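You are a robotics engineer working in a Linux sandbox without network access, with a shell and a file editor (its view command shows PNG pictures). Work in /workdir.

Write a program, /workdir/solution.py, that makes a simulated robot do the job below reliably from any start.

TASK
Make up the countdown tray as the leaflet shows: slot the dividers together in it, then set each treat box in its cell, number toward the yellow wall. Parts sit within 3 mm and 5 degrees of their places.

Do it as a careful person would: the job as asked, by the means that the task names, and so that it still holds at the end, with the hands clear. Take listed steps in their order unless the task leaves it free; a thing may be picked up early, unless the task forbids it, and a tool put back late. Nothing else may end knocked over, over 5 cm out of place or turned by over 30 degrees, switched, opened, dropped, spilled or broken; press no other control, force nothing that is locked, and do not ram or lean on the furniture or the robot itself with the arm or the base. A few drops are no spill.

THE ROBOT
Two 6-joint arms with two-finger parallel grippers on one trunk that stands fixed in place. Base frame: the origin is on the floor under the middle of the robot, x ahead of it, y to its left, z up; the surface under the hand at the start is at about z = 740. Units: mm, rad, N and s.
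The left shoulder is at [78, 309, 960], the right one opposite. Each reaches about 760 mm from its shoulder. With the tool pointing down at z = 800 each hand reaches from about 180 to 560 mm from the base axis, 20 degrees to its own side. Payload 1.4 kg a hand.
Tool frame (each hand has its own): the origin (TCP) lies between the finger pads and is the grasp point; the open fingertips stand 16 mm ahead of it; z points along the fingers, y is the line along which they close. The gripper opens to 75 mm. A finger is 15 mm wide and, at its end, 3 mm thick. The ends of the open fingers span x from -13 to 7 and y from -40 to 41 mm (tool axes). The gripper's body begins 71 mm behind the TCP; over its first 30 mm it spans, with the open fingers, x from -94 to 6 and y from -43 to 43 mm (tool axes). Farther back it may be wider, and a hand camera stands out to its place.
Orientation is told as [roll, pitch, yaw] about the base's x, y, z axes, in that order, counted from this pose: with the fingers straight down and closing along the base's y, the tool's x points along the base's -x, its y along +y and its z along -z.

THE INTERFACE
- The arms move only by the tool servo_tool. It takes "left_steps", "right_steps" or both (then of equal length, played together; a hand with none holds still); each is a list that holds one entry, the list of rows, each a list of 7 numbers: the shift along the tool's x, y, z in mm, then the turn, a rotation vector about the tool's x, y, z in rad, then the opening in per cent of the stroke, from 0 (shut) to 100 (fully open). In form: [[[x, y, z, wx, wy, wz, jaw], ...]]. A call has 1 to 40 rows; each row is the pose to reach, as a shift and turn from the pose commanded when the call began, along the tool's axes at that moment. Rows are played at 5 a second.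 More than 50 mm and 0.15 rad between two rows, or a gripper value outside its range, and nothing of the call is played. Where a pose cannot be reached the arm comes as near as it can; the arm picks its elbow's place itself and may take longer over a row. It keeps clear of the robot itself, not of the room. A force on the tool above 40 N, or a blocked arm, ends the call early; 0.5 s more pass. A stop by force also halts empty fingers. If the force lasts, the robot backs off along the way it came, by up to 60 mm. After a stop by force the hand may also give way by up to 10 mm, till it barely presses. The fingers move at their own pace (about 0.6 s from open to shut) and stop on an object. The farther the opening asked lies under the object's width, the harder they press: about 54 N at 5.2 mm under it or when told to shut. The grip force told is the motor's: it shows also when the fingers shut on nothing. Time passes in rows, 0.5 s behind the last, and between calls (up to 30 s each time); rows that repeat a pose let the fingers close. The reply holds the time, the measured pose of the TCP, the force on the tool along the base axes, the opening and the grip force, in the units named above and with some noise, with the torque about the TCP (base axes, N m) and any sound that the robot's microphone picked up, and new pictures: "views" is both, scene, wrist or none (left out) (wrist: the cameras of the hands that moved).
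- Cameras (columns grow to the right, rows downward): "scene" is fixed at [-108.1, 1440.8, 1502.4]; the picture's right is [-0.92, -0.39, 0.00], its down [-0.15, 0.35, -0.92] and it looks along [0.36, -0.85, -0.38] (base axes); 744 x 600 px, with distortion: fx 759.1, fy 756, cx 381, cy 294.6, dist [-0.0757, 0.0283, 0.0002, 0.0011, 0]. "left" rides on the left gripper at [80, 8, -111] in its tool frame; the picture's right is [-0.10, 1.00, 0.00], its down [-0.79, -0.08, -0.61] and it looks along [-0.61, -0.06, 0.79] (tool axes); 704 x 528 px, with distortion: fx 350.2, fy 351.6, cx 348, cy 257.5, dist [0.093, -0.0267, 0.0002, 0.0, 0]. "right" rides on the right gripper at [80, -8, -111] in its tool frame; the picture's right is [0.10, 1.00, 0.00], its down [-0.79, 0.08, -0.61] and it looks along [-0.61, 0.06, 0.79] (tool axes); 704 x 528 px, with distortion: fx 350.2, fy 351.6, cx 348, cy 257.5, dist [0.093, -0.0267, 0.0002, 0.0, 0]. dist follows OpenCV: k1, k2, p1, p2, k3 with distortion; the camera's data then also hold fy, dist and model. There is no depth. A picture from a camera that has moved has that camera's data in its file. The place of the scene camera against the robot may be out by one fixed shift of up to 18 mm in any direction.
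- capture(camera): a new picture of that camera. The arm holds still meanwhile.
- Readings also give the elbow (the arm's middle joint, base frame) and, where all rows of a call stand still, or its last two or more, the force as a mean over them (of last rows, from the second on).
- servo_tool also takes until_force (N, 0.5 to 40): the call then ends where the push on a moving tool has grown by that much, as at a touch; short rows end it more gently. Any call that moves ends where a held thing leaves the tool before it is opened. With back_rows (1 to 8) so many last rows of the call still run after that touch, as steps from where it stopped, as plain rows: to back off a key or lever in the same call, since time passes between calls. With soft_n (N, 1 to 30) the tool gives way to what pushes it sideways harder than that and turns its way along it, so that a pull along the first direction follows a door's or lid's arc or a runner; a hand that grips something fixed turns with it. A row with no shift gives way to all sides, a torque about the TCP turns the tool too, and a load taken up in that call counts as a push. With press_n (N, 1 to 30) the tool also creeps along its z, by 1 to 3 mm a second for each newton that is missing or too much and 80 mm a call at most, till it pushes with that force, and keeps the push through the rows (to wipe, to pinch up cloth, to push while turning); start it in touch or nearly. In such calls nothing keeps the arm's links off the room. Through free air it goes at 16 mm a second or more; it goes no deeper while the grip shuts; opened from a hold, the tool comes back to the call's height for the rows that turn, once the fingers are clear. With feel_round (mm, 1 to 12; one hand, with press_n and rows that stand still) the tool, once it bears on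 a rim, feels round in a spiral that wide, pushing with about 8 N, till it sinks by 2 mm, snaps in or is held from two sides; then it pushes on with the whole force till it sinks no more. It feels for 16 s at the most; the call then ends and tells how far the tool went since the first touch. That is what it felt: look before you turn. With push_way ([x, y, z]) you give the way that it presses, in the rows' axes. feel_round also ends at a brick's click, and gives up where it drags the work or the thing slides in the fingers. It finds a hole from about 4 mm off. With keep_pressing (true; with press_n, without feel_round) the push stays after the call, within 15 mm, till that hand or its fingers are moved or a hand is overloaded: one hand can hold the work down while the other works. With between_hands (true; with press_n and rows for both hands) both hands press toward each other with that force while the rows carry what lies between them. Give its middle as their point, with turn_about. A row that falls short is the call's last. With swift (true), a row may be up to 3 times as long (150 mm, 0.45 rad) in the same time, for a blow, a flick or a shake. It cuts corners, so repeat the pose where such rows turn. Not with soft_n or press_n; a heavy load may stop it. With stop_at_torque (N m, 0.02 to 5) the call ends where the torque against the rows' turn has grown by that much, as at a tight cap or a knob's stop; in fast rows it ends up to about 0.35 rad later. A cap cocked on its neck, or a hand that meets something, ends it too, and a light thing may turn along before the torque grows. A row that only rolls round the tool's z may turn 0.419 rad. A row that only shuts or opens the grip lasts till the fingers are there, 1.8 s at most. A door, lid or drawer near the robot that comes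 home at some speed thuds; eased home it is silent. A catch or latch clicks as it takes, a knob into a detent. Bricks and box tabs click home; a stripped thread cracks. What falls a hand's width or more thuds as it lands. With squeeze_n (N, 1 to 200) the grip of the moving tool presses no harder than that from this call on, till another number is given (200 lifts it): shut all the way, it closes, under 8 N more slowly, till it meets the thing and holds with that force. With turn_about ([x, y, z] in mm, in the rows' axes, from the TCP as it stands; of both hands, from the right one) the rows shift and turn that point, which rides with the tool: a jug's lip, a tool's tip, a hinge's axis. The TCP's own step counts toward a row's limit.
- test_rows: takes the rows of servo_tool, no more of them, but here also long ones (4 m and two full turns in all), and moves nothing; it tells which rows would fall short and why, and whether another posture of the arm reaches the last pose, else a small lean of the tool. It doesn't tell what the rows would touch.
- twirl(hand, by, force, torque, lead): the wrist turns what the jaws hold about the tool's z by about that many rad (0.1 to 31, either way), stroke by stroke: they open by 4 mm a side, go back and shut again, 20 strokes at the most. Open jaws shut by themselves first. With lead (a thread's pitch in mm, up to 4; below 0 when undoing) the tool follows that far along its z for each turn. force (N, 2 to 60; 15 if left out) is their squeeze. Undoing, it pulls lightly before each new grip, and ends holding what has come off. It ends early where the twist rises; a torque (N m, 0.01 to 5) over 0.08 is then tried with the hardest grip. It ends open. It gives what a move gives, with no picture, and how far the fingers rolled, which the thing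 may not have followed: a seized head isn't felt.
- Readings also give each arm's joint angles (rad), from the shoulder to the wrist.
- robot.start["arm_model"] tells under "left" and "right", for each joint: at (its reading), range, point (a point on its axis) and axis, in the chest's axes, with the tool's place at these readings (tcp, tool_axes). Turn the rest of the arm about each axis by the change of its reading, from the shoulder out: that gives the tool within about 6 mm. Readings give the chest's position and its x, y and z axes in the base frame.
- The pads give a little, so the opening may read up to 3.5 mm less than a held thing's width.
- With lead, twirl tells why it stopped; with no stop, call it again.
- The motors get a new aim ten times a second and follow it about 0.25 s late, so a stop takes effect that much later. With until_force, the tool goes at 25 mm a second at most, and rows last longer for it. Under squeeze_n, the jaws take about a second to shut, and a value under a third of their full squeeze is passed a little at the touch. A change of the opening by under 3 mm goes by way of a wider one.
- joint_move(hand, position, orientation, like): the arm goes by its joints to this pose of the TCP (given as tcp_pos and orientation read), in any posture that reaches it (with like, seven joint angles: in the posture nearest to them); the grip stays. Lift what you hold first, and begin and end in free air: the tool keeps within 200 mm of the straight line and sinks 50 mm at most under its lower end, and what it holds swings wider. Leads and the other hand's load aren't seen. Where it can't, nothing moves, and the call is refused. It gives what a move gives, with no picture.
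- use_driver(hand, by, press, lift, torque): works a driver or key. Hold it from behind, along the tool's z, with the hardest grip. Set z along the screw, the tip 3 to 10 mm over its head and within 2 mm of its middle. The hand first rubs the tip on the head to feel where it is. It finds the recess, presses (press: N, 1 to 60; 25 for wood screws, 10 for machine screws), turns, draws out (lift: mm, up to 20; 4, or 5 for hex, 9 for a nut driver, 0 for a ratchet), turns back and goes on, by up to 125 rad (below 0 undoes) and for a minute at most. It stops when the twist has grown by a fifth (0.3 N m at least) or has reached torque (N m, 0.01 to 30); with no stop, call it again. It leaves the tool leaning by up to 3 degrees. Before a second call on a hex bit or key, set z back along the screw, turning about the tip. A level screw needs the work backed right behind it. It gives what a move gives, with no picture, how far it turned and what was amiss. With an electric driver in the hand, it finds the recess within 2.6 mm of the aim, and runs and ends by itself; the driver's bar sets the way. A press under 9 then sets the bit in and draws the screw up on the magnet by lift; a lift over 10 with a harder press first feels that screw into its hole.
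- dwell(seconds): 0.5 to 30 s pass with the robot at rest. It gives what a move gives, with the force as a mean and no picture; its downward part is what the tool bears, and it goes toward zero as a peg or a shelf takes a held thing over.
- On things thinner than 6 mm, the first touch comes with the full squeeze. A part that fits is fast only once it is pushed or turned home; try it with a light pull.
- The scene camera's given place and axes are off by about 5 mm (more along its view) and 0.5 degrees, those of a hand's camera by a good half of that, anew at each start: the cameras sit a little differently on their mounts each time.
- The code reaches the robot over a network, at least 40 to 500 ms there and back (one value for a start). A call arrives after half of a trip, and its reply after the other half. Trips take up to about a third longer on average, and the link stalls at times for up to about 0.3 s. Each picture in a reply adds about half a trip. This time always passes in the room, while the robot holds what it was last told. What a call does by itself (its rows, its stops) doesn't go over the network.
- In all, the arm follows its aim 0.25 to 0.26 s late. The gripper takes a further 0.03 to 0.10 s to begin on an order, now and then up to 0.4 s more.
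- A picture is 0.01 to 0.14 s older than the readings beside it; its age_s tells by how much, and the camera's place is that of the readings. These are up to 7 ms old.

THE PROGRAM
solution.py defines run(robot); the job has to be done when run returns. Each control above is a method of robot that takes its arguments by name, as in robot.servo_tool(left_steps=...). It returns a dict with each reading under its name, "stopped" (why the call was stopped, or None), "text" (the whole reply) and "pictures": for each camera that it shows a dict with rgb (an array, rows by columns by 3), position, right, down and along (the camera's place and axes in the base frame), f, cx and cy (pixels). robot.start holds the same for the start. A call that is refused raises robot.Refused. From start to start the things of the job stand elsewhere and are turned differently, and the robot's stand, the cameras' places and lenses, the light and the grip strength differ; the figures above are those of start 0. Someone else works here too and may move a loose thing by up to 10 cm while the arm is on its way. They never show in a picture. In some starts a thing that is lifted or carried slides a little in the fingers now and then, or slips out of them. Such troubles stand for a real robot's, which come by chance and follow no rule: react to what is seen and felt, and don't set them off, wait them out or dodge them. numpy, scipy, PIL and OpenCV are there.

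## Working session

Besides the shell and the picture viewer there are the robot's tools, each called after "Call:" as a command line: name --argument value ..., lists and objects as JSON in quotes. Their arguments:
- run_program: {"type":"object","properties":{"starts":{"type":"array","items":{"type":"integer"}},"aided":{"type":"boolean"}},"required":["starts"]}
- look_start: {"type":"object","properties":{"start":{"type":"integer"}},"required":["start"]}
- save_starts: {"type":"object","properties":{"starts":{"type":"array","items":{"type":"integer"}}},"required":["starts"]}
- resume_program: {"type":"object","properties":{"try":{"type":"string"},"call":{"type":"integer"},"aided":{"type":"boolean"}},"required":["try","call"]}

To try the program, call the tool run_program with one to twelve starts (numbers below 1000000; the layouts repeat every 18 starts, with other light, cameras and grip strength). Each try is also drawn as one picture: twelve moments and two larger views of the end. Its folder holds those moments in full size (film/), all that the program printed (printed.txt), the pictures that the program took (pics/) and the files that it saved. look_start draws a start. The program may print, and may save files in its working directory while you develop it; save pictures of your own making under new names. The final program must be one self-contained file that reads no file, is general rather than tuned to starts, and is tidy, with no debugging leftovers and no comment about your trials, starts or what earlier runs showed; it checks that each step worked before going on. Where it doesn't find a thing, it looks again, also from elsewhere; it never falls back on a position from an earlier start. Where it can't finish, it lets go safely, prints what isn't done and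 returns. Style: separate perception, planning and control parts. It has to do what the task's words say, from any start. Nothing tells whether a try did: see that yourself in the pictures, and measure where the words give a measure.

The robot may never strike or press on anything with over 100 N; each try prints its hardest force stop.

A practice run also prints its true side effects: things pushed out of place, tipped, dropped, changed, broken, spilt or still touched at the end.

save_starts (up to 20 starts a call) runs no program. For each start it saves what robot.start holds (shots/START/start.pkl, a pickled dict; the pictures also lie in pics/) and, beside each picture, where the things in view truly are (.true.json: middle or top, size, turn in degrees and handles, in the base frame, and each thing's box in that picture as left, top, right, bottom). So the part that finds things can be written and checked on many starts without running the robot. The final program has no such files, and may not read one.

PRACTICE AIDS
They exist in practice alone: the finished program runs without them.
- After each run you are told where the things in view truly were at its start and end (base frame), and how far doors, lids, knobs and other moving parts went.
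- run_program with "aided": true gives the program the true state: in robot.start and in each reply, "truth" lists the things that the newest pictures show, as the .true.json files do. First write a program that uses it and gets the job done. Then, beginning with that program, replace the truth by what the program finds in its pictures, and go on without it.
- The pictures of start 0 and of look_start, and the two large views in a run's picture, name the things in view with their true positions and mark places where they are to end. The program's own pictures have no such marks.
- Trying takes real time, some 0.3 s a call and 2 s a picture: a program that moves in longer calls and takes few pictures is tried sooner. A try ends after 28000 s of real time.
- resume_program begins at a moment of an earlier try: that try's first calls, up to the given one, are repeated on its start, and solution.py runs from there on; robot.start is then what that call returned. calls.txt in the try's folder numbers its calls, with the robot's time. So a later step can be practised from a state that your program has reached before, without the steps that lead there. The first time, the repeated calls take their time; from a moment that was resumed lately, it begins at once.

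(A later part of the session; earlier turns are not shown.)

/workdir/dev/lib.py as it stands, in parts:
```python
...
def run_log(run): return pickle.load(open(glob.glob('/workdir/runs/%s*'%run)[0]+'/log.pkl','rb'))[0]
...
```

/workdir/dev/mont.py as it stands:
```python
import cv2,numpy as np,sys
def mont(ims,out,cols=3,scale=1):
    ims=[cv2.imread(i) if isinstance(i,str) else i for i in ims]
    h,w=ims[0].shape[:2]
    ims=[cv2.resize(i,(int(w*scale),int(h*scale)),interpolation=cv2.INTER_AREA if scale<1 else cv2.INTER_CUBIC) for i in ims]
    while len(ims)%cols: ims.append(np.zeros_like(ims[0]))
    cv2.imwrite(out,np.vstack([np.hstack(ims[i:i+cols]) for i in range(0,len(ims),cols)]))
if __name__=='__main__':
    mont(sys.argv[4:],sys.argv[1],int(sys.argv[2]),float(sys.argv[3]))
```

```bash
cd /workdir; cat src/p5_plan.py; grep -n "^20[0-6]" runs/017_start120/calls.txt | cut -c1-250; grep -n "set down" -B12 -A8 runs/017_start120/debug.txt | cut -c1-180 | head -80
```

```text
# ======================================================================================
# Planning: what stands where, which grasp to take, and which way to go
# ======================================================================================

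TRAY_WALL = ((LINER[1][0], TRAY[0][1], 0.0), TRAY[1])
TRAY_BOTTOM = (TRAY[0], (TRAY[1][0], TRAY[1][1], TRAY_FLOOR))
FURNITURE = [(np.eye(4), MAT), (np.eye(4), ((-900, -1500, -100), (900, 1500, TABLE))), (SHEET_POSE, SHEET)]
WALLS = [(np.eye(4), ((-900, -1000, -100), (900, -655, 900))), (np.eye(4), ((-900, 610, -100), (900, 1000, 900))),
         (np.eye(4), ((405, -1000, -100), (900, 1000, 900)))]      # and the next desk; all with room for the wrist's motor
ROBOT_BODY = [((-200, -460, 700), (175, 460, 900)), ((-200, -380, 700), (125, 380, 1050))]   # in the base frame
FINGER_REACH = FINGER_SECTIONS[0][0]                 # of the fingertips beyond the TCP
OPEN = 75.0
DIVIDER_TILT = 5 * DEG
YAWS = np.arange(0, 360, 15) * DEG
PITCHES = np.array([-20, -10, 0, 8, 16, 24, 32, 40, 48, 56, 61]) * DEG
RIGHTING_COST = 4.0
STAGING_X, STAGING_YS = -168.0, (0, 60, -60, 130, -130, 220, -220, 320, -320)    # board x, and y in the base frame

# A way to hold a part: how far the fingers open to take it and to let it go, how hard they may squeeze it,
# and between which values they read when they hold it. A box's body is thin card.
Grip = collections.namedtuple("Grip", "opening release squeeze gaps")
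ON_DIVIDER = Grip(20.0, 10.0, 200, (0.8, 4.5))
ON_KNOB = Grip(32.0, 24.0, 200, (9.0, 17.0))
ON_BODY = Grip(OPEN, OPEN, 7, (39.0, 60.0))

# One transfer of a part. The grasp is the tool's pose in the part's frame, `goal` is None for its place in the tray,
# and `flip` is the turn with which a divider goes there.
Move = collections.namedtuple("Move", "cost hand grip grasp goal flip", defaults=(None, 0.0))


class Part:
    """A divider or a box: its place in the tray's frame, and its pose where it was last seen loose."""

    def __init__(self, colour, shape, place):
        self.colour, self.shape, self.place = colour, shape, place
        self.name = colour + (" treat box" if shape is BOX else " divider")
        self.solids = (BOX, KNOB) if shape is BOX else (DIVIDER,)
        self.pose, self.seated = None, False
        self.grip = None
        self.gripped = self.held = None              # its pose in the tool frame: when it was taken, and as last seen
        self.lost_at = None                          # where to begin a search for it, if one is needed

    def lose(self, around):
        self.pose, self.lost_at = None, around


class Scene:
    """What is known of the things on the table."""

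    def __init__(self):
        self.tray = np.eye(4)
        self.base = None                             # the robot's base frame
        self.dividers = [Part(colour, DIVIDER, place) for colour, place in DIVIDER_STEPS]
        self.boxes = [Part(colour, BOX, place) for colour, place in BOX_STEPS.items()]
        self.failures = []                           # tool poses at which a step went wrong

    def blocks(self, skip=None):
        """All obstacles but one part, as poses and bounds."""
        blocks = FURNITURE + WALLS + [(self.base, bounds) for bounds in ROBOT_BODY] + [(self.tray, TRAY_BOTTOM)]
        blocks += [(self.tray @ turn(z=quarter * 90 * DEG), TRAY_WALL) for quarter in range(4)]
        for part in self.dividers + self.boxes:
            pose = self.tray @ part.place if part.seated else part.pose
            if part is not skip and pose is not None:
                blocks += [(pose, bounds) for bounds in part.solids]
        return blocks

    def seated_dividers(self):
        return [(part.colour, part.place) for part in self.dividers if part.seated]

    def in_tray(self, pose, margin=0.0):
        return np.abs((inverse(self.tray) @ pose)[:2, 3]).max() < TRAY[1][0] + margin

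    def sits_right(self, part, pose):
        """Whether a part that is seen at this pose is in its place."""
        error = inverse(self.tray @ part.place) @ pose
        if part.shape is DIVIDER:
            return error[2, 3] + DIVIDER[1][0] * abs(error[2, 0]) < 3.5
        return np.linalg.norm(error[:2, 3]) < 2.8 and error[2, 3] < 3.5 and max(abs(heading(error)), lean(error)) < 4.5 * DEG

    def blocked(self, part):
        """Whether another box lies in or over a box's cell."""
        others = [other.pose @ MIDDLE for other in self.boxes if other is not part and other.pose is not None and not other.seated]
        return any(np.abs((inverse(self.tray @ part.place) @ pose)[:2, 3]).max() < 2 * BOX[1][0] for pose in others)

    def spare_places(self, part):
        """Where a held part can be put back, best first: where it was taken, if it stood there, or on a free place."""
        if part.shape is BOX and lean(part.pose) > 45 * DEG:
            return [part.pose]
        if part.shape is BOX:
            spots = sorted(staging_spots(self, part), key=lambda spot: abs(spot[1, 3] - part.pose[1, 3]))
            free = [spot @ turn(z=heading(part.pose)) @ shift(-KNOB_X) for spot in spots]
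        else:
            taken = [other.pose[1, 3] for other in self.dividers if other.pose is not None and not other.seated]
            free = [shift(y=y) for y in RACK if all(abs(y - other) > 10 for other in taken)]
        return ([part.pose] if stands(part.pose) and not self.in_tray(part.pose) else []) + free


def hand_balls(hand, gap):
    """Balls, as rows of centre and radius in the tool frame, that stand for the hand and its camera."""
    balls = [(90, 8 * SIDE[hand], -120, 28), (45, 0, -110, 15), (-44, 0, -166, 80)]
    balls += [(x, y, -75, 14) for x in (-85, -55, -25, 0) for y in (-50, -25, 0, 25, 50)]
    levels, fars, thicknesses = np.array(FINGER_SECTIONS[::-1]).T
    for z in (FINGER_REACH, 8, 3, -3, -10, -18, -28, -40, -54):
        far, thickness = np.interp(z, levels, fars), np.interp(z, levels, thicknesses)
        balls += [(x, way * (gap / 2 + thickness), z, 0) for way in (-1, 1) for x in (far, (far + FINGER_FACE) / 2, FINGER_FACE)]
    return np.array(balls, float)


def part_balls(part):
    """Points on the edges of a held part, as balls in the tool frame."""
    edges = [points_along(a, b, 10)[0] for a, b in itertools.combinations(corners(*part.shape), 2) if (a != b).sum() == 1]
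    points = np.vstack(edges + [corners(*solid) for solid in part.solids])
    return np.c_[apply(part.held, points), np.zeros(len(points))]


def distances(poses, balls, blocks):
    """The least distance between the balls and each block (columns), for each tool pose (rows)."""
    poses = np.array(poses)
    centres = np.einsum("nij,mj->nmi", poses[:, :3, :3], balls[:, :3]) + poses[:, None, :3, 3]
    columns = []
    for pose, (low, high) in blocks:
        local = apply(inverse(pose), centres)
        outside = np.maximum(np.maximum(low - local, local - high), 0)
        columns.append((np.sqrt((outside ** 2).sum(-1)) - balls[:, 3]).min(1))
    return np.array(columns).T


def clearance(poses, balls, blocks):
    return distances(poses, balls, blocks).min(1)


def clear_of_walls(model, joints):
    """These joint readings, with the arm turned inward as far as the room's walls ask for."""
    joints = joints.copy()
    while joints[0] < 0 and clearance([model.tool(joints)], hand_balls(model.hand, OPEN), WALLS)[0] < 25:
        joints[0] += 0.05
    return joints


def posture_cost(model, pose):
    joints = model.joints_for(pose, rounds=0)
    margin = joint_margin(joints)
    return 0.12 / margin + 0.15 * joints[5] ** 2 + 0.5 * (joints[4] - math.pi / 2) ** 2 if margin > 0.05 else math.inf


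def backed_off(pose):
    """Where the hand waits before it takes a part at this tool pose, and after it has let go."""
    return shift(z=15) @ pose @ shift(z=-40)


def working_costs(scene, part, model, poses, gap, lift):
    """How awkward it is to work on a part at each of these tool poses, and at the same poses moved by `lift`."""
    costs = np.array([posture_cost(model, pose) for pose in poses])
    usable = np.flatnonzero(np.isfinite(costs))
    if len(usable):
        poses, balls, blocks = np.array(poses)[usable], hand_balls(model.hand, gap), scene.blocks(part)
        room = np.minimum(clearance(poses, balls, blocks), clearance(backed_off(poses), balls, blocks))
        costs[usable] += np.where(room > 2, 4 / np.maximum(room, 1) ** 1.3, np.inf)
        costs[usable] += [0.3 * posture_cost(model, lift @ pose) for pose in poses]
        for failure in scene.failures:
            near = np.linalg.norm((poses - failure)[:, :3, 3], axis=1) < 90
            costs[usable] += near * np.exp(-((poses - failure)[:, :3, :3] ** 2).sum((1, 2)) / 0.15)
    return costs


def divider_grasp(offset, pitch):
    return hand_pose((offset, 0, 11 + 8 * math.sin(abs(pitch))), 0, pitch) @ shift(z=-FINGER_REACH)


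def tilted_divider(inward, sideways, height, tilt, swing=0.0):
    """A divider's pose in the frame of its seat, told by its near lower corner and turned about that."""
    return shift(DIVIDER[0][0] + inward, sideways, height) @ turn(z=swing) @ turn(y=-tilt) @ shift(DIVIDER[1][0])


def plan_divider(scene, models, part):
    """The easiest way to take a divider from the rack to its grooves with its near end in the camera's view, or None."""
    choices = list(itertools.product((-42, -15, -10, -5, 0, 5), np.arange(-10, 46, 2.5) * DEG))
    grasps = [divider_grasp(*choice) for choice in choices]
    own = np.array([(pitch / (30 * DEG)) ** 2 + ((offset + 3) / 25) ** 2 for offset, pitch in choices])
    moves = []
    for hand, model in models.items():
        picks = working_costs(scene, part, model, [part.pose @ grasp for grasp in grasps], ON_DIVIDER.opening, shift(z=30))
        ends = np.array([apply(inverse(grasp @ model.mount), (DIVIDER[0][0], 0, DIVIDER[1][2])) for grasp in grasps])
        unseen = 15 * np.maximum(-ends[:, 1] / ends[:, 2] - 0.53, 0)
        for flip in (0.0, math.pi):
            slot = scene.tray @ part.place @ turn(z=flip)
            hover = slot @ tilted_divider(0, 0, RIM + 10, DIVIDER_TILT) @ inverse(slot)
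            costs = own + unseen + 0.5 * picks + working_costs(scene, part, model, [slot @ grasp for grasp in grasps], ON_DIVIDER.release, hover)
            moves.append(Move(costs.min(), hand, ON_DIVIDER, grasps[costs.argmin()], flip=flip))
    return cheapest(moves)


def knob_grasp(yaw, pitch):
    """The fingertips' lowest corner comes to lie close by the knob's axis, just over the lid."""
    corner = 0.85 * FINGER_FACE * np.clip(pitch / (30 * DEG), -1, 1)
    height = BOX[1][2] + 2.7 + (FINGER_FACE - abs(corner)) * math.sin(abs(pitch))
    return hand_pose((KNOB_X, 0, height), yaw, pitch) @ shift(-corner, 0, -FINGER_REACH)


def plan_box(scene, models, part, detour_cost):
    """The easiest way to take a box to its cell, or to a free spot for a new grasp; None if there is none."""
    grasps = [[knob_grasp(yaw, pitch) for pitch in PITCHES] for yaw in YAWS]

    def table(pose, gap=ON_KNOB.opening, lift=20):
        poses = [pose @ grasp for row in grasps for grasp in row]
        return {hand: working_costs(scene, part, model, poses, gap, shift(z=lift)).reshape(len(YAWS), -1) for hand, model in models.items()}

    def best(costs, hand, goal=None, extra=0.0):
        yaw, pitch = np.unravel_index(costs.argmin(), costs.shape)
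        return Move(costs.min() + extra, hand, ON_KNOB, grasps[yaw][pitch], goal)

    tipping = (PITCHES / (35 * DEG)) ** 2
    picks = {hand: 0.5 * costs + 0.3 * tipping for hand, costs in table(part.pose).items()}
    places = {hand: costs + tipping for hand, costs in table(scene.tray @ part.place, ON_KNOB.release, 65).items()}
    moves = [best(picks[hand] + places[hand], hand) for hand in models]
    if min(move.cost for move in moves) > min(costs.min() for costs in places.values()) + detour_cost:
        for spot in staging_spots(scene, part):
            stays = table(spot @ shift(-KNOB_X))
            for steps, yaw in enumerate(YAWS):
                turned = {hand: 0.4 * np.roll(costs, -steps, axis=0) for hand, costs in stays.items()}
                onward = min((turned[hand] + places[hand]).min() for hand in models) + detour_cost
                moves += [best(picks[hand] + turned[hand], hand, spot @ turn(z=yaw) @ shift(-KNOB_X), onward) for hand in models]
    return cheapest(moves)


def body_grasps(way):
    """Grasps on a lying box whose x points up after the quarter turn `way`: across its sides, or from knob to bottom."""
    grasps = []
    for angle, yaw in itertools.product(np.arange(-60, 61, 15) * DEG, (0, math.pi)):
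        grasps += [way @ MIDDLE @ turn(y=90 * DEG + angle) @ hand_pose((0, 0, 8), yaw, 0),
                   shift(KNOB_X, 0, KNOB_TOP / 2) @ way @ turn(z=angle) @ turn(y=90 * DEG) @ hand_pose((0, 0, -7), yaw + 90 * DEG, 0)]
    return [grasp @ shift(z=-FINGER_REACH) for grasp in grasps]


def plan_righting(scene, models, part):
    """The easiest way to stand up a fallen box, or else to lay it down better turned for that; None if there is none."""
    def table(poses):
        """Costs by hand, by pose of the box and by grasp."""
        tools = [pose @ grasp for pose in poses for grasp in grasps]
        costs = [working_costs(scene, part, model, tools, grip.opening, shift(z=30)) for model in models.values()]
        return np.reshape(costs, (len(models), len(poses), len(grasps)))

    way = max(QUARTERS, key=lambda way: (part.pose @ way)[2, 0])
    spots = [spot @ turn(z=yaw) for spot in staging_spots(scene, part) for yaw in YAWS[::2]]
    standing = [spot @ inverse(way) for spot in spots]
    lying = [spot @ shift(z=BOX[1][0]) @ turn(y=-90 * DEG) @ inverse(way @ MIDDLE) for spot in spots]
    turned_away = np.array([abs(heading(spot)) for spot in spots])   # of the lid, from the robot
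    steep_grasps = [knob_grasp(yaw, pitch * DEG) for yaw in YAWS[::2] for pitch in (-61, -48, -35, 48, 61)]
    moves = []
    for grip, grasps in ((ON_KNOB, steep_grasps), (ON_BODY, body_grasps(way))) if spots else ():
        stand, lie = table(standing), table(lying)
        onward = np.minimum((lie + stand.min(1, keepdims=True)).min((0, 2)), 30 + 10 * turned_away)
        costs = table([part.pose]) + np.concatenate([stand, 0.5 * lie + onward[:, None] + 1], 1) + RIGHTING_COST
        hand, goal, grasp = np.unravel_index(costs.argmin(), costs.shape)
        moves.append(Move(costs.min(), list(models)[hand], grip, grasps[grasp], (standing + lying)[goal]))
    return cheapest(moves)


def staging_spots(scene, part):
    """Free places on the table in front of the mat, where a box can be set down for a new grasp."""
    spots = [shift(STAGING_X, apply(scene.base, (STAGING_X - scene.base[0, 3], y, 0))[1], TABLE) for y in STAGING_YS]
    raised = [block for block in scene.blocks(part) if block[1][1][2] > 0]
    return [spot for spot, room in zip(spots, clearance(spots, np.array([[0, 0, 25, 43.0]]), raised)) if room > 12]


def plan_lookouts(scene, models, point, distance, axis):
    """Hands and tool poses, best first and from differing sides, that see a point, rather along this axis if there is one."""
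    lookouts = []
    for hand, model in models.items():
        sight = apply(model.mount, distance * unit(np.array([0, -0.3, 1.0])))
        for yaw in YAWS[::3]:
            poses = [hand_pose(point, yaw, pitch) @ shift(*-sight) for pitch in PITCHES[1:]]
            costs = np.array([posture_cost(model, pose) for pose in poses]) + (PITCHES[1:] / (30 * DEG)) ** 2
            costs += [6 * (1 - abs(unit(point - (pose @ model.mount)[:3, 3]) @ axis)) for pose in poses]
            costs[clearance(poses, hand_balls(hand, OPEN), scene.blocks()) < 30] = math.inf
            lookouts.append((costs.min(), hand, poses[costs.argmin()]))
    return [(hand, pose) for cost, hand, pose in sorted(lookouts, key=lambda lookout: lookout[0]) if math.isfinite(cost)]


def plan_side_views(scene, model, pose, seat):
    """Tool poses beside and above this one, easiest first, from which the camera sees the face of a divider."""
    poses = [shift(*(way * seat[:3, 1] + (0, 0, up))) @ pose for way in (-75, 75) for up in (30, 55)]
    room = clearance(poses, hand_balls(model.hand, 20), scene.blocks())
    return [poses[index] for index in np.argsort([min(posture_cost(model, pose), 100) for pose in poses] + 200.0 * (room < 12))[:2]]


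def cheapest(moves):
    return min((move for move in moves if move and math.isfinite(move.cost)), key=lambda move: move.cost, default=None)


def sweep(model, start, end, bow):
    """Tool poses from one to another: on a straight line, or with `bow` 1 on an arc about the shoulder."""
    root = model.root[:3, 3] * (1, 1, 0)

    def polar(pose):
        x, y, z = pose[:3, 3] - root
        return np.array([math.hypot(x, y), math.atan2(y, x), z, wrap(math.atan2(-pose[0, 1], pose[1, 1]) - math.atan2(y, x))])

    first, last = polar(start), polar(end)
    tips = [rotation((0, 0, -ends[1] - ends[3])) @ pose[:3, :3] for ends, pose in ((first, start), (last, end))]
    tipping = rotation_vector(tips[0].T @ tips[1])
    angle = math.hypot(last[1] + last[3] - first[1] - first[3], np.linalg.norm(tipping))
    poses = []
    for share in np.linspace(0, 1, 2 + int(max(np.linalg.norm((end - start)[:3, 3]) / 38, angle / 0.115))):
        radius, azimuth, z, yaw = first + share * (last - first)
        arc = root + (radius * math.cos(azimuth), radius * math.sin(azimuth), z)
        position = bow * arc + (1 - bow) * (start + share * (end - start))[:3, 3]
        poses.append(frame(rotation((0, 0, azimuth + yaw)) @ tips[0] @ rotation(share * tipping), position))
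    return poses


def shaft(model, pose, height, balls, blocks):
    """Joint readings on the way from a tool pose straight up to a height, as well as the arm can, and the room there.

    What comes no nearer on the way than it is at its foot does not count.
    """
    rise = max(height - pose[2, 3], 0)
    path = [within_range(model.joints_for(shift(z=z) @ pose, rounds=1)) for z in np.linspace(0, rise, 2 + int(rise / 13))]
    rooms = distances([model.tool(joints) for joints in path], balls, blocks)
    return path[3:-1:3], rooms[rooms < rooms[0] - 2].min(initial=math.inf)


def plan_route(model, start, goal, balls, blocks):
    """Joint readings for the lowest clear way: straight up, across, and straight down. None if there is no way."""
    routes, lowest = [], min(start[2, 3], goal[2, 3])
    if np.linalg.norm((goal - start)[:2, 3]) > 150:                  # high enough for a box that was moved meanwhile
        lowest = max(lowest, KNOB_TOP + 10 - (balls[:, :3] @ start[2, :3] - balls[:, 3]).min())
    for height, bow in itertools.product(lowest + np.arange(0, 181, 12), (0, 1)):
        poses = sweep(model, *(shift(z=max(0, height - pose[2, 3])) @ pose for pose in (start, goal)), bow)
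        path = np.array([within_range(model.joints_for(pose, rounds=1)) for pose in poses])
        (up, room_up), (down, room_down) = (shaft(model, pose, height, balls, blocks) for pose in (start, goal))
        room = min(clearance([model.tool(joints) for joints in path], balls, blocks).min(), room_up, room_down)
        if room > 4 and np.abs(np.diff(path, axis=0)).max() < 0.6:
            routes.append((min(room, 14) - 0.04 * height, [*up, path[0], *path, path[-1], *down[::-1], model.joints_for(goal)]))
            if room > 14:
                break
    return max(routes, key=lambda route: route[0], default=(0, None))[1]
200:200 506.1 s servo_tool
201:201 507.1 s servo_tool
202:202 511.2 s servo_tool
203:203 511.3 s capture
204:204 514.7 s servo_tool
205:205 516.2 s servo_tool
206:206 517.9 s servo_tool
172- 137       approach [ 0.19 -0.39 -0.65]
173- 140    look True 626 tray 130 136 [2.29 1.54] -0.54
174- 140    seated white shown 1.00 sup 1.28 col 1.00 knob 0.88 [ 0.52 -0.86  0.1  -0.13 -0.15 -0.  ]
175- 140 orange treat box
176- 140   plan right 32.0 3.6 pitch 16 [   0.      0.      1.   -165.02  -35.48   -6.  ]
177- 143    look True 318 tray 0 0 [2.29 1.54] -0.54
178- 143    box shown 1.00 sup 1.48 col 0.97 knob 1.00 lead 1.76 [-1.6   1.5   2.06  0.11  3.11 -2.23]
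179- 144       approach [-0.16  1.56  2.37]
180- 145       approach [ 0.63 -2.88  0.51]
181- 146       approach [ 0.34 -0.55  0.08]
182- 147    gap 13.4
183- 149    look True 239 tray 85 88 [2.23 1.35] -0.64
184: 150    set down [-0.81 -1.5  -0.26]
185- 152   plan left 32.0 1.2 pitch 16 False
186- 155    look True 418 tray 51 52 [2.23 1.35] -0.64
187- 155    box shown 1.00 sup 0.00 col 0.00 knob 0.22 lead 0.22 [  -0.      0.      0.      0.     -0.   -179.07]
188- 155    spot []
189- 155 SETBACK it is not where it was seen
190- 155 orange treat box
191- 155 SEARCH orange treat box [-165.02  -35.48   -6.  ]
192- 157    look True 276 tray 210 216 [2.19 1.92] -0.51
--
230- 192       box [ 0.89 -1.35  0.34 -0.2  -0.31 -0.04]
231- 193       approach [ 0.74 -0.27  0.93]
232- 196    look True 839 tray 140 178 [2.38 1.78] -0.73
233- 196    seated yellow shown 1.00 sup 1.19 col 1.00 knob 0.95 [ 0.24 -0.21  1.02  0.27  0.14  0.3 ]
234- 196 purple treat box
235- 196   plan right 32.0 3.1 pitch -10 [   0.      0.      1.   -176.13  -98.45   -6.  ]
236- 199    look True 582 tray 0 0 [2.38 1.78] -0.73
237- 199    box shown 1.00 sup 0.79 col 1.00 knob 0.91 lead 1.00 [-0.34 -0.19  0.12  0.02  0.07  0.24]
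238- 199    spot [(0.79, False, array([-248., -266.,   -6.])), (0.82, True, array([-248., -266.,   -5.]))]
239- 200       approach [-0.51 -0.34  0.6 ]
240- 201    gap 13.4
241- 203    look True 556 tray 125 147 [2.3  1.64] -0.61
242: 204    set down [ 1.35  1.13 18.43]
243- 206   plan left 32.0 0.7 pitch 8 False
244- 209    look True 354 tray 136 150 [2.09 1.97] -0.55
245- 209    box shown 1.00 sup 0.25 col 0.46 knob -0.08 lead 0.64 [ 0.   -0.55 -0.    0.    0.    4.29]
246- 209    spot [(1.09, False, array([-164., -109.,   -6.])), (1.1, True, array([-164., -109.,   -6.]))]
247- 209 MOVED purple treat box [15.85  0.64 -0.12  0.01 -0.15  4.22]
248- 209   plan left 32.0 0.7 pitch 8 False
249- 211    look True 375 tray 118 128 [2.13 1.95] -0.52
250- 211    box shown 1.00 sup 1.09 col 1.00 knob 0.99 lead 0.97 [-0.02 -0.06  0.02 -0.03 -0.01 -0.03]
```

```bash
cd /workdir; cat dev/pic2.py; sed -n 1,60p dev/lib.py; cat dev/devlog.py; cat runs/017_start120/printed.txt | tail -30
```

```text
import cv2,glob,sys,os
sys.path.insert(0,'/workdir/dev')
from mont import mont
ims=[]
for a in sys.argv[1:]:
    r,i=a.split(':');d=glob.glob('/workdir/runs/'+r+'*')[0]
    P=sorted(glob.glob(d+'/pics/*.png'),key=lambda f:int(os.path.basename(f).split('_')[0]))[3:]
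    C=[int(l.split()[0]) for l in open(d+'/calls.txt') if 'capture' in l]
    im=cv2.imread(P[C.index(int(i))])[:380].copy();cv2.putText(im,a,(3,14),0,.5,(0,0,255),1);ims.append(im)
mont(ims,'/workdir/pics/a.png',3,0.8)
import glob,pickle,sys,json
sys.path.insert(0,'/workdir/dev')
from mont import mont
for _f in sorted(glob.glob('/workdir/src/p*.py')): exec(compile(open(_f).read(),_f,'exec'))
def dbg(*a): pass
say=print
np.set_printoptions(precision=2,suppress=True,linewidth=200)
class Fake:
    def __init__(s,start): s.start=start
def truth(s):
    T={}
    for c in ['scene','right','left']:
        for t in json.load(open(f'/workdir/shots/{s}/pics/000_{c}.true.json'))['things']: T.setdefault(t['name'],t)
    d=min([t for c in ['scene','right','left'] for t in json.load(open(f'/workdir/shots/{s}/pics/000_{c}.true.json'))['things'] if 'divider' in t['name']],key=lambda t:t['centre'][1])
    T['tray']=(d['centre'][0],d['centre'][1]-125)
    return T
def bgr(v): return v.rgb[...,::-1].astype(np.uint8).copy()
def dots(im,uv,col,r=1):
    for p in np.clip(uv,-9999,9999): cv2.circle(im,tuple(np.round(p).astype(int)),r,col,-1)
def load_views():
    V=[]
    for o in pickle.load(open('/workdir/dev/views.pkl','rb')):
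        v=View(o['pic'],o['grey']/o['grey'].sum());v.__dict__.update({k:x for k,x in o.items() if k!='pic'});v.hidden=hand_mask(v,v.h,v.gap,v.mount,3);v.on_board=True;g=mat_grey(fit_board(v,v.camera,spread(.5,.1),np.eye(4)));v.palette=Palette(g if g is not None else np.full(3,v.level/3.1));V.append(v)
    return V
def raw_views(run):
    import os
    d=glob.glob('/workdir/runs/%s*'%run)[0]
    return pickle.load(open(d+'/views.pkl','rb')) if os.path.exists(d+'/views.pkl') else pickle.load(open(d+'/log.pkl','rb'))[1]
def run_views(run,regrey=False):
    V={}
    for i,o in raw_views(run).items():
        v=View(o['pic'],o['grey']/o['grey'].sum());v.__dict__.update({k:x for k,x in o.items() if k!='pic'});v.i=i;v.hidden=hand_mask(v,v.h,v.gap,v.mount,3);g=mat_grey(fit_board(v,v.camera,spread(.5,.1),v.tray)) if regrey else None;v.palette=Palette(v.grey if g is None else g);V[i]=v
    return V
def zoom(v,box,sc,fits=(),blocks=(),gamma=0.7):
    x0,y0,x1,y1=box;im=(255*(v.rgb[y0:y1,x0:x1,::-1]/255.)**gamma).astype(np.uint8);im=cv2.resize(im,None,fx=sc,fy=sc,interpolation=cv2.INTER_CUBIC)
    P=lambda uv:(uv-[x0-.5,y0-.5])*sc
    for f in fits:
        dots(im,P(f.matches[:,5:7])[np.abs(f.errors)<.8],(0,255,0));dots(im,P(f.matches[:,5:7])[np.abs(f.errors)>=.8],(0,0,255))
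    for pose,b,col in blocks:
        for fs in (1,2): dots(im,P(v.project(apply(pose,block_edges(inverse(pose)[:3,3],b,1.0,fs,0)[0]))),col,0)
    return im
def run_log(run): return pickle.load(open(glob.glob('/workdir/runs/%s*'%run)[0]+'/log.pkl','rb'))[0]
def state_at(o):
    sc=Scene();sc.tray=o['tray'];sc.base=o['base']
    for p,d in zip(sc.dividers+sc.boxes,o['parts']): p.__dict__.update({k:x for k,x in d.items() if k!='shape'})
    m=ArmModel(o['h'],o['mount']);m.__dict__.update(o['model']);return sc,m
def joints_at(L,i,h): return backward(h,inverse(arm_root(h))@read_tool(L[i][2],h))


# ---- DEV ONLY
import pickle as _pk, time as _time, traceback as _tb, copy as _copy, sys as _sys
_SEEN=set();_DBG=[];_VIEWS={};LOG=None
def dbg(*a): _DBG.append('%4d '%(len(LOG.log)-1 if LOG else 0)+' '.join(str(x) for x in a))
def say(*a):
    dbg(*a);print('[%d t%.0f]'%(len(LOG.log)-1,LOG.now()),*a)
class _Log:
    def __init__(s,r): s._r=r;s.start=r.start;s.Refused=r.Refused;s.log=[('start',{},r.start)];s.t0=_time.time()
    def now(s): return [e[2]['t'] for e in s.log if 't' in e[2]][-1]
    def __getattr__(s,n):
        def f(**k):
            r=getattr(s._r,n)(**k);s.log.append((n,k,dict(r)))
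            if r.get('stopped') or 'sound' in r.get('text','') or 'heard' in r.get('text',''): say('   CALL',r.get('stopped'),[l for l in r['text'].split('\n') if 'sound' in l or 'heard' in l])
            odd=[l for l in r.get('text','').split('\n') if not l.startswith(('left_','right_','t:','chest','taken','stop')) and 'joints allow' not in l]
            if odd and odd[0][:30] not in _SEEN: _SEEN.add(odd[0][:30]);say('   ODD',odd)
            return r
        return f
_look=Worker.look
def _look2(self):
    v=_look(self);arm=self.arm
    _VIEWS[len(LOG.log)-1]=dict(pic=LOG.log[-1][2]['pictures'][arm.hand],h=arm.hand,gap=arm.gap,mount=arm.model.mount,camera=v.camera,grey=v.palette.grey,tray=self.scene.tray,tool=arm.pose,on_board=v.on_board,fits=[],caller=_sys._getframe(1).f_code.co_name,model=_copy.deepcopy(arm.model.__dict__),joints=arm.joints,
        parts=[_copy.deepcopy({k:x for k,x in p.__dict__.items() if k!="grip"}) for p in self.scene.dividers+self.scene.boxes],base=self.scene.base,load=self.load and self.load.name)
    return v
Worker.look=_look2
_run=run
def run(robot):
    np.set_printoptions(precision=2,suppress=True,linewidth=200)
    global LOG
    LOG=_Log(robot)
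    try: _run(LOG)
    except Exception: print(_tb.format_exc())
    finally:
        open('debug.txt','w').write('\n'.join(_DBG)+'\n')
        _pk.dump((LOG.log,_VIEWS),open('log.pkl','wb'));print('real',round(_time.time()-LOG.t0),'cpu',round(_time.process_time()),'calls',len(LOG.log),'pics',sum(e[0]=='capture' for e in LOG.log))
[18 t22] black divider
[38 t80]    divider 158 158 [-80.59   0.08   0.26  80.41   0.32   0.57]
[38 t80] black divider
[57 t144]    missed
[72 t180]    divider 156 156 [-80.59   0.08   0.57  80.41   0.26   0.64]
[72 t180] purple divider
[92 t234]    divider 162 162 [-80.59  -0.02   0.04  80.41  -0.21   0.63]
[92 t234] purple divider
[109 t272]    divider 155 163 [-80.52   0.05  -0.26  80.47  -0.03   0.35]
[109 t272] green treat box
[118 t293]    missed
[126 t308] white treat box
[140 t340] orange treat box
The orange treat box: it is not where it was seen.
[155 t384] SETBACK it is not where it was seen
[155 t384] orange treat box
[155 t384] SEARCH orange treat box [-165.02  -35.48   -6.  ]
[157 t390]    found [-156.13   59.95   -5.86] [-0.  0.  1.] False
[169 t420] red treat box
[182 t454] yellow treat box
[196 t490] purple treat box
[209 t527] MOVED purple treat box [15.85  0.64 -0.12  0.01 -0.15  4.22]
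[224 t560] black treat box
[239 t595] pink treat box
[253 t628] teal treat box
The tray is made up.
real 874 cpu 44 calls 273 pics 61
```

```bash
cd /workdir; python dev/pic2.py 017_start120:199 017_start120:203 017_start120:209; cat > dev/t80.py <<'E'
exec(open('/workdir/dev/lib.py').read())
L=run_log('017_start120')
for i in range(199,208):
    n,k,r=L[i]
    print(i,n,r.get('t'),r.get('right_tcp_pos'),r.get('right_orientation'),r.get('right_ft_force'),r.get('right_joint angles'),r.get('right_finger_gap'),r.get('stopped'))
    if i in(202,204): 
        print(np.array(k['right_steps'][0])[[0,3,6,-8,-1]]); print(r['text'][-300:])
E
python dev/t80.py
```

```text
199 capture None None None None None None None
200 servo_tool 506.1 [242.2, -220.4, 802.4] [-0.009, 0.215, 0.944] [-0.9, 0.0, 0.0] [0.565, 0.339, 0.0, 2.272, 0.726, 1.658, -0.372] 32.1 None
201 servo_tool 507.1 [242.1, -220.3, 802.4] [-0.009, 0.214, 0.946] [0.2, -0.5, 0.1] [0.565, 0.339, 0.0, 2.272, 0.726, 1.656, -0.372] 13.4 None
202 servo_tool 511.2 [314.2, -65.7, 820.6] [-0.038, 0.182, -0.288] [-2.3, -2.3, 2.6] [0.593, 0.661, 0.0, 1.642, 0.984, 1.456, 0.869] 12.8 None
[[   8.6    -0.86  -36.29    0.     -0.     -0.      0.  ]
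 [   1.55    1.6   -75.43   -0.02    0.      0.11    0.  ]
 [ -42.98   11.37  -85.11   -0.08    0.      0.44    0.  ]
 [ -87.62   21.11  -94.55   -0.14    0.01    0.77    0.  ]
 [-159.73   35.08  -50.73   -0.22    0.01    1.21    0.  ]]
: 12.8
right_finger_force: 52.8
right_joint angles: [0.593, 0.661, 0.0, 1.642, 0.984, 1.456, 0.869]
right_elbow: [211.1, -198.0, 1167.9]
right joints allow a turn about the tool's z of: [1.047, -2.967]
chest position: [0.0, -0.1, 960.2]
chest axes: [[1.0, 0.0, 0.0], [0.0, 1.0, 0.0], [0.0, 0.0, 1.0]]
203 capture None None None None None None None
204 servo_tool 514.7 [313.9, -64.1, 819.7] [-0.037, 0.192, -0.294] [3.1, -1.2, 9.7] [0.592, 0.668, 0.0, 1.637, 0.988, 1.445, 0.871] 12.8 None
[[ 2.11  1.97  3.9   0.01  0.   -0.    0.  ]
 [-3.38  0.4   9.68 -0.02 -0.   -0.    0.  ]
 [-0.77  2.74 20.2   0.01  0.   -0.    0.  ]
 [-4.49  0.68 16.13 -0.02 -0.   -0.    0.  ]
 [-2.64  1.73 18.17 -0.   -0.   -0.    0.  ]]
right_finger_force: 52.9
right_joint angles: [0.592, 0.668, 0.0, 1.637, 0.988, 1.445, 0.871]
right_elbow: [212.0, -198.1, 1167.0]
right joints allow a turn about the tool's z of: [1.047, -2.967]
chest position: [0.0, -0.1, 960.2]
chest axes: [[1.0, 0.0, 0.0001], [0.0, 1.0, 0.0], [-0.0001, 0.0, 1.0]]
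205 servo_tool 516.2 [312.8, -65.8, 821.0] [-0.043, 0.199, -0.295] [0.0, -0.3, 1.0] [0.59, 0.667, 0.0, 1.635, 0.998, 1.445, 0.871] 31.9 None
206 servo_tool 517.9 [318.2, -67.4, 872.0] [-0.049, 0.204, -0.298] [-2.6, -0.7, -1.9] [0.578, 0.611, 0.0, 1.513, 1.187, 1.445, 0.86] 31.9 None
207 servo_tool 521.7 [208.8, -430.2, 1029.2] [-0.003, -0.063, -0.702] [-0.1, 1.8, -1.4] [-0.714, -0.154, 0.0, 1.761, 1.471, 1.574, -0.012] 31.9 None
```

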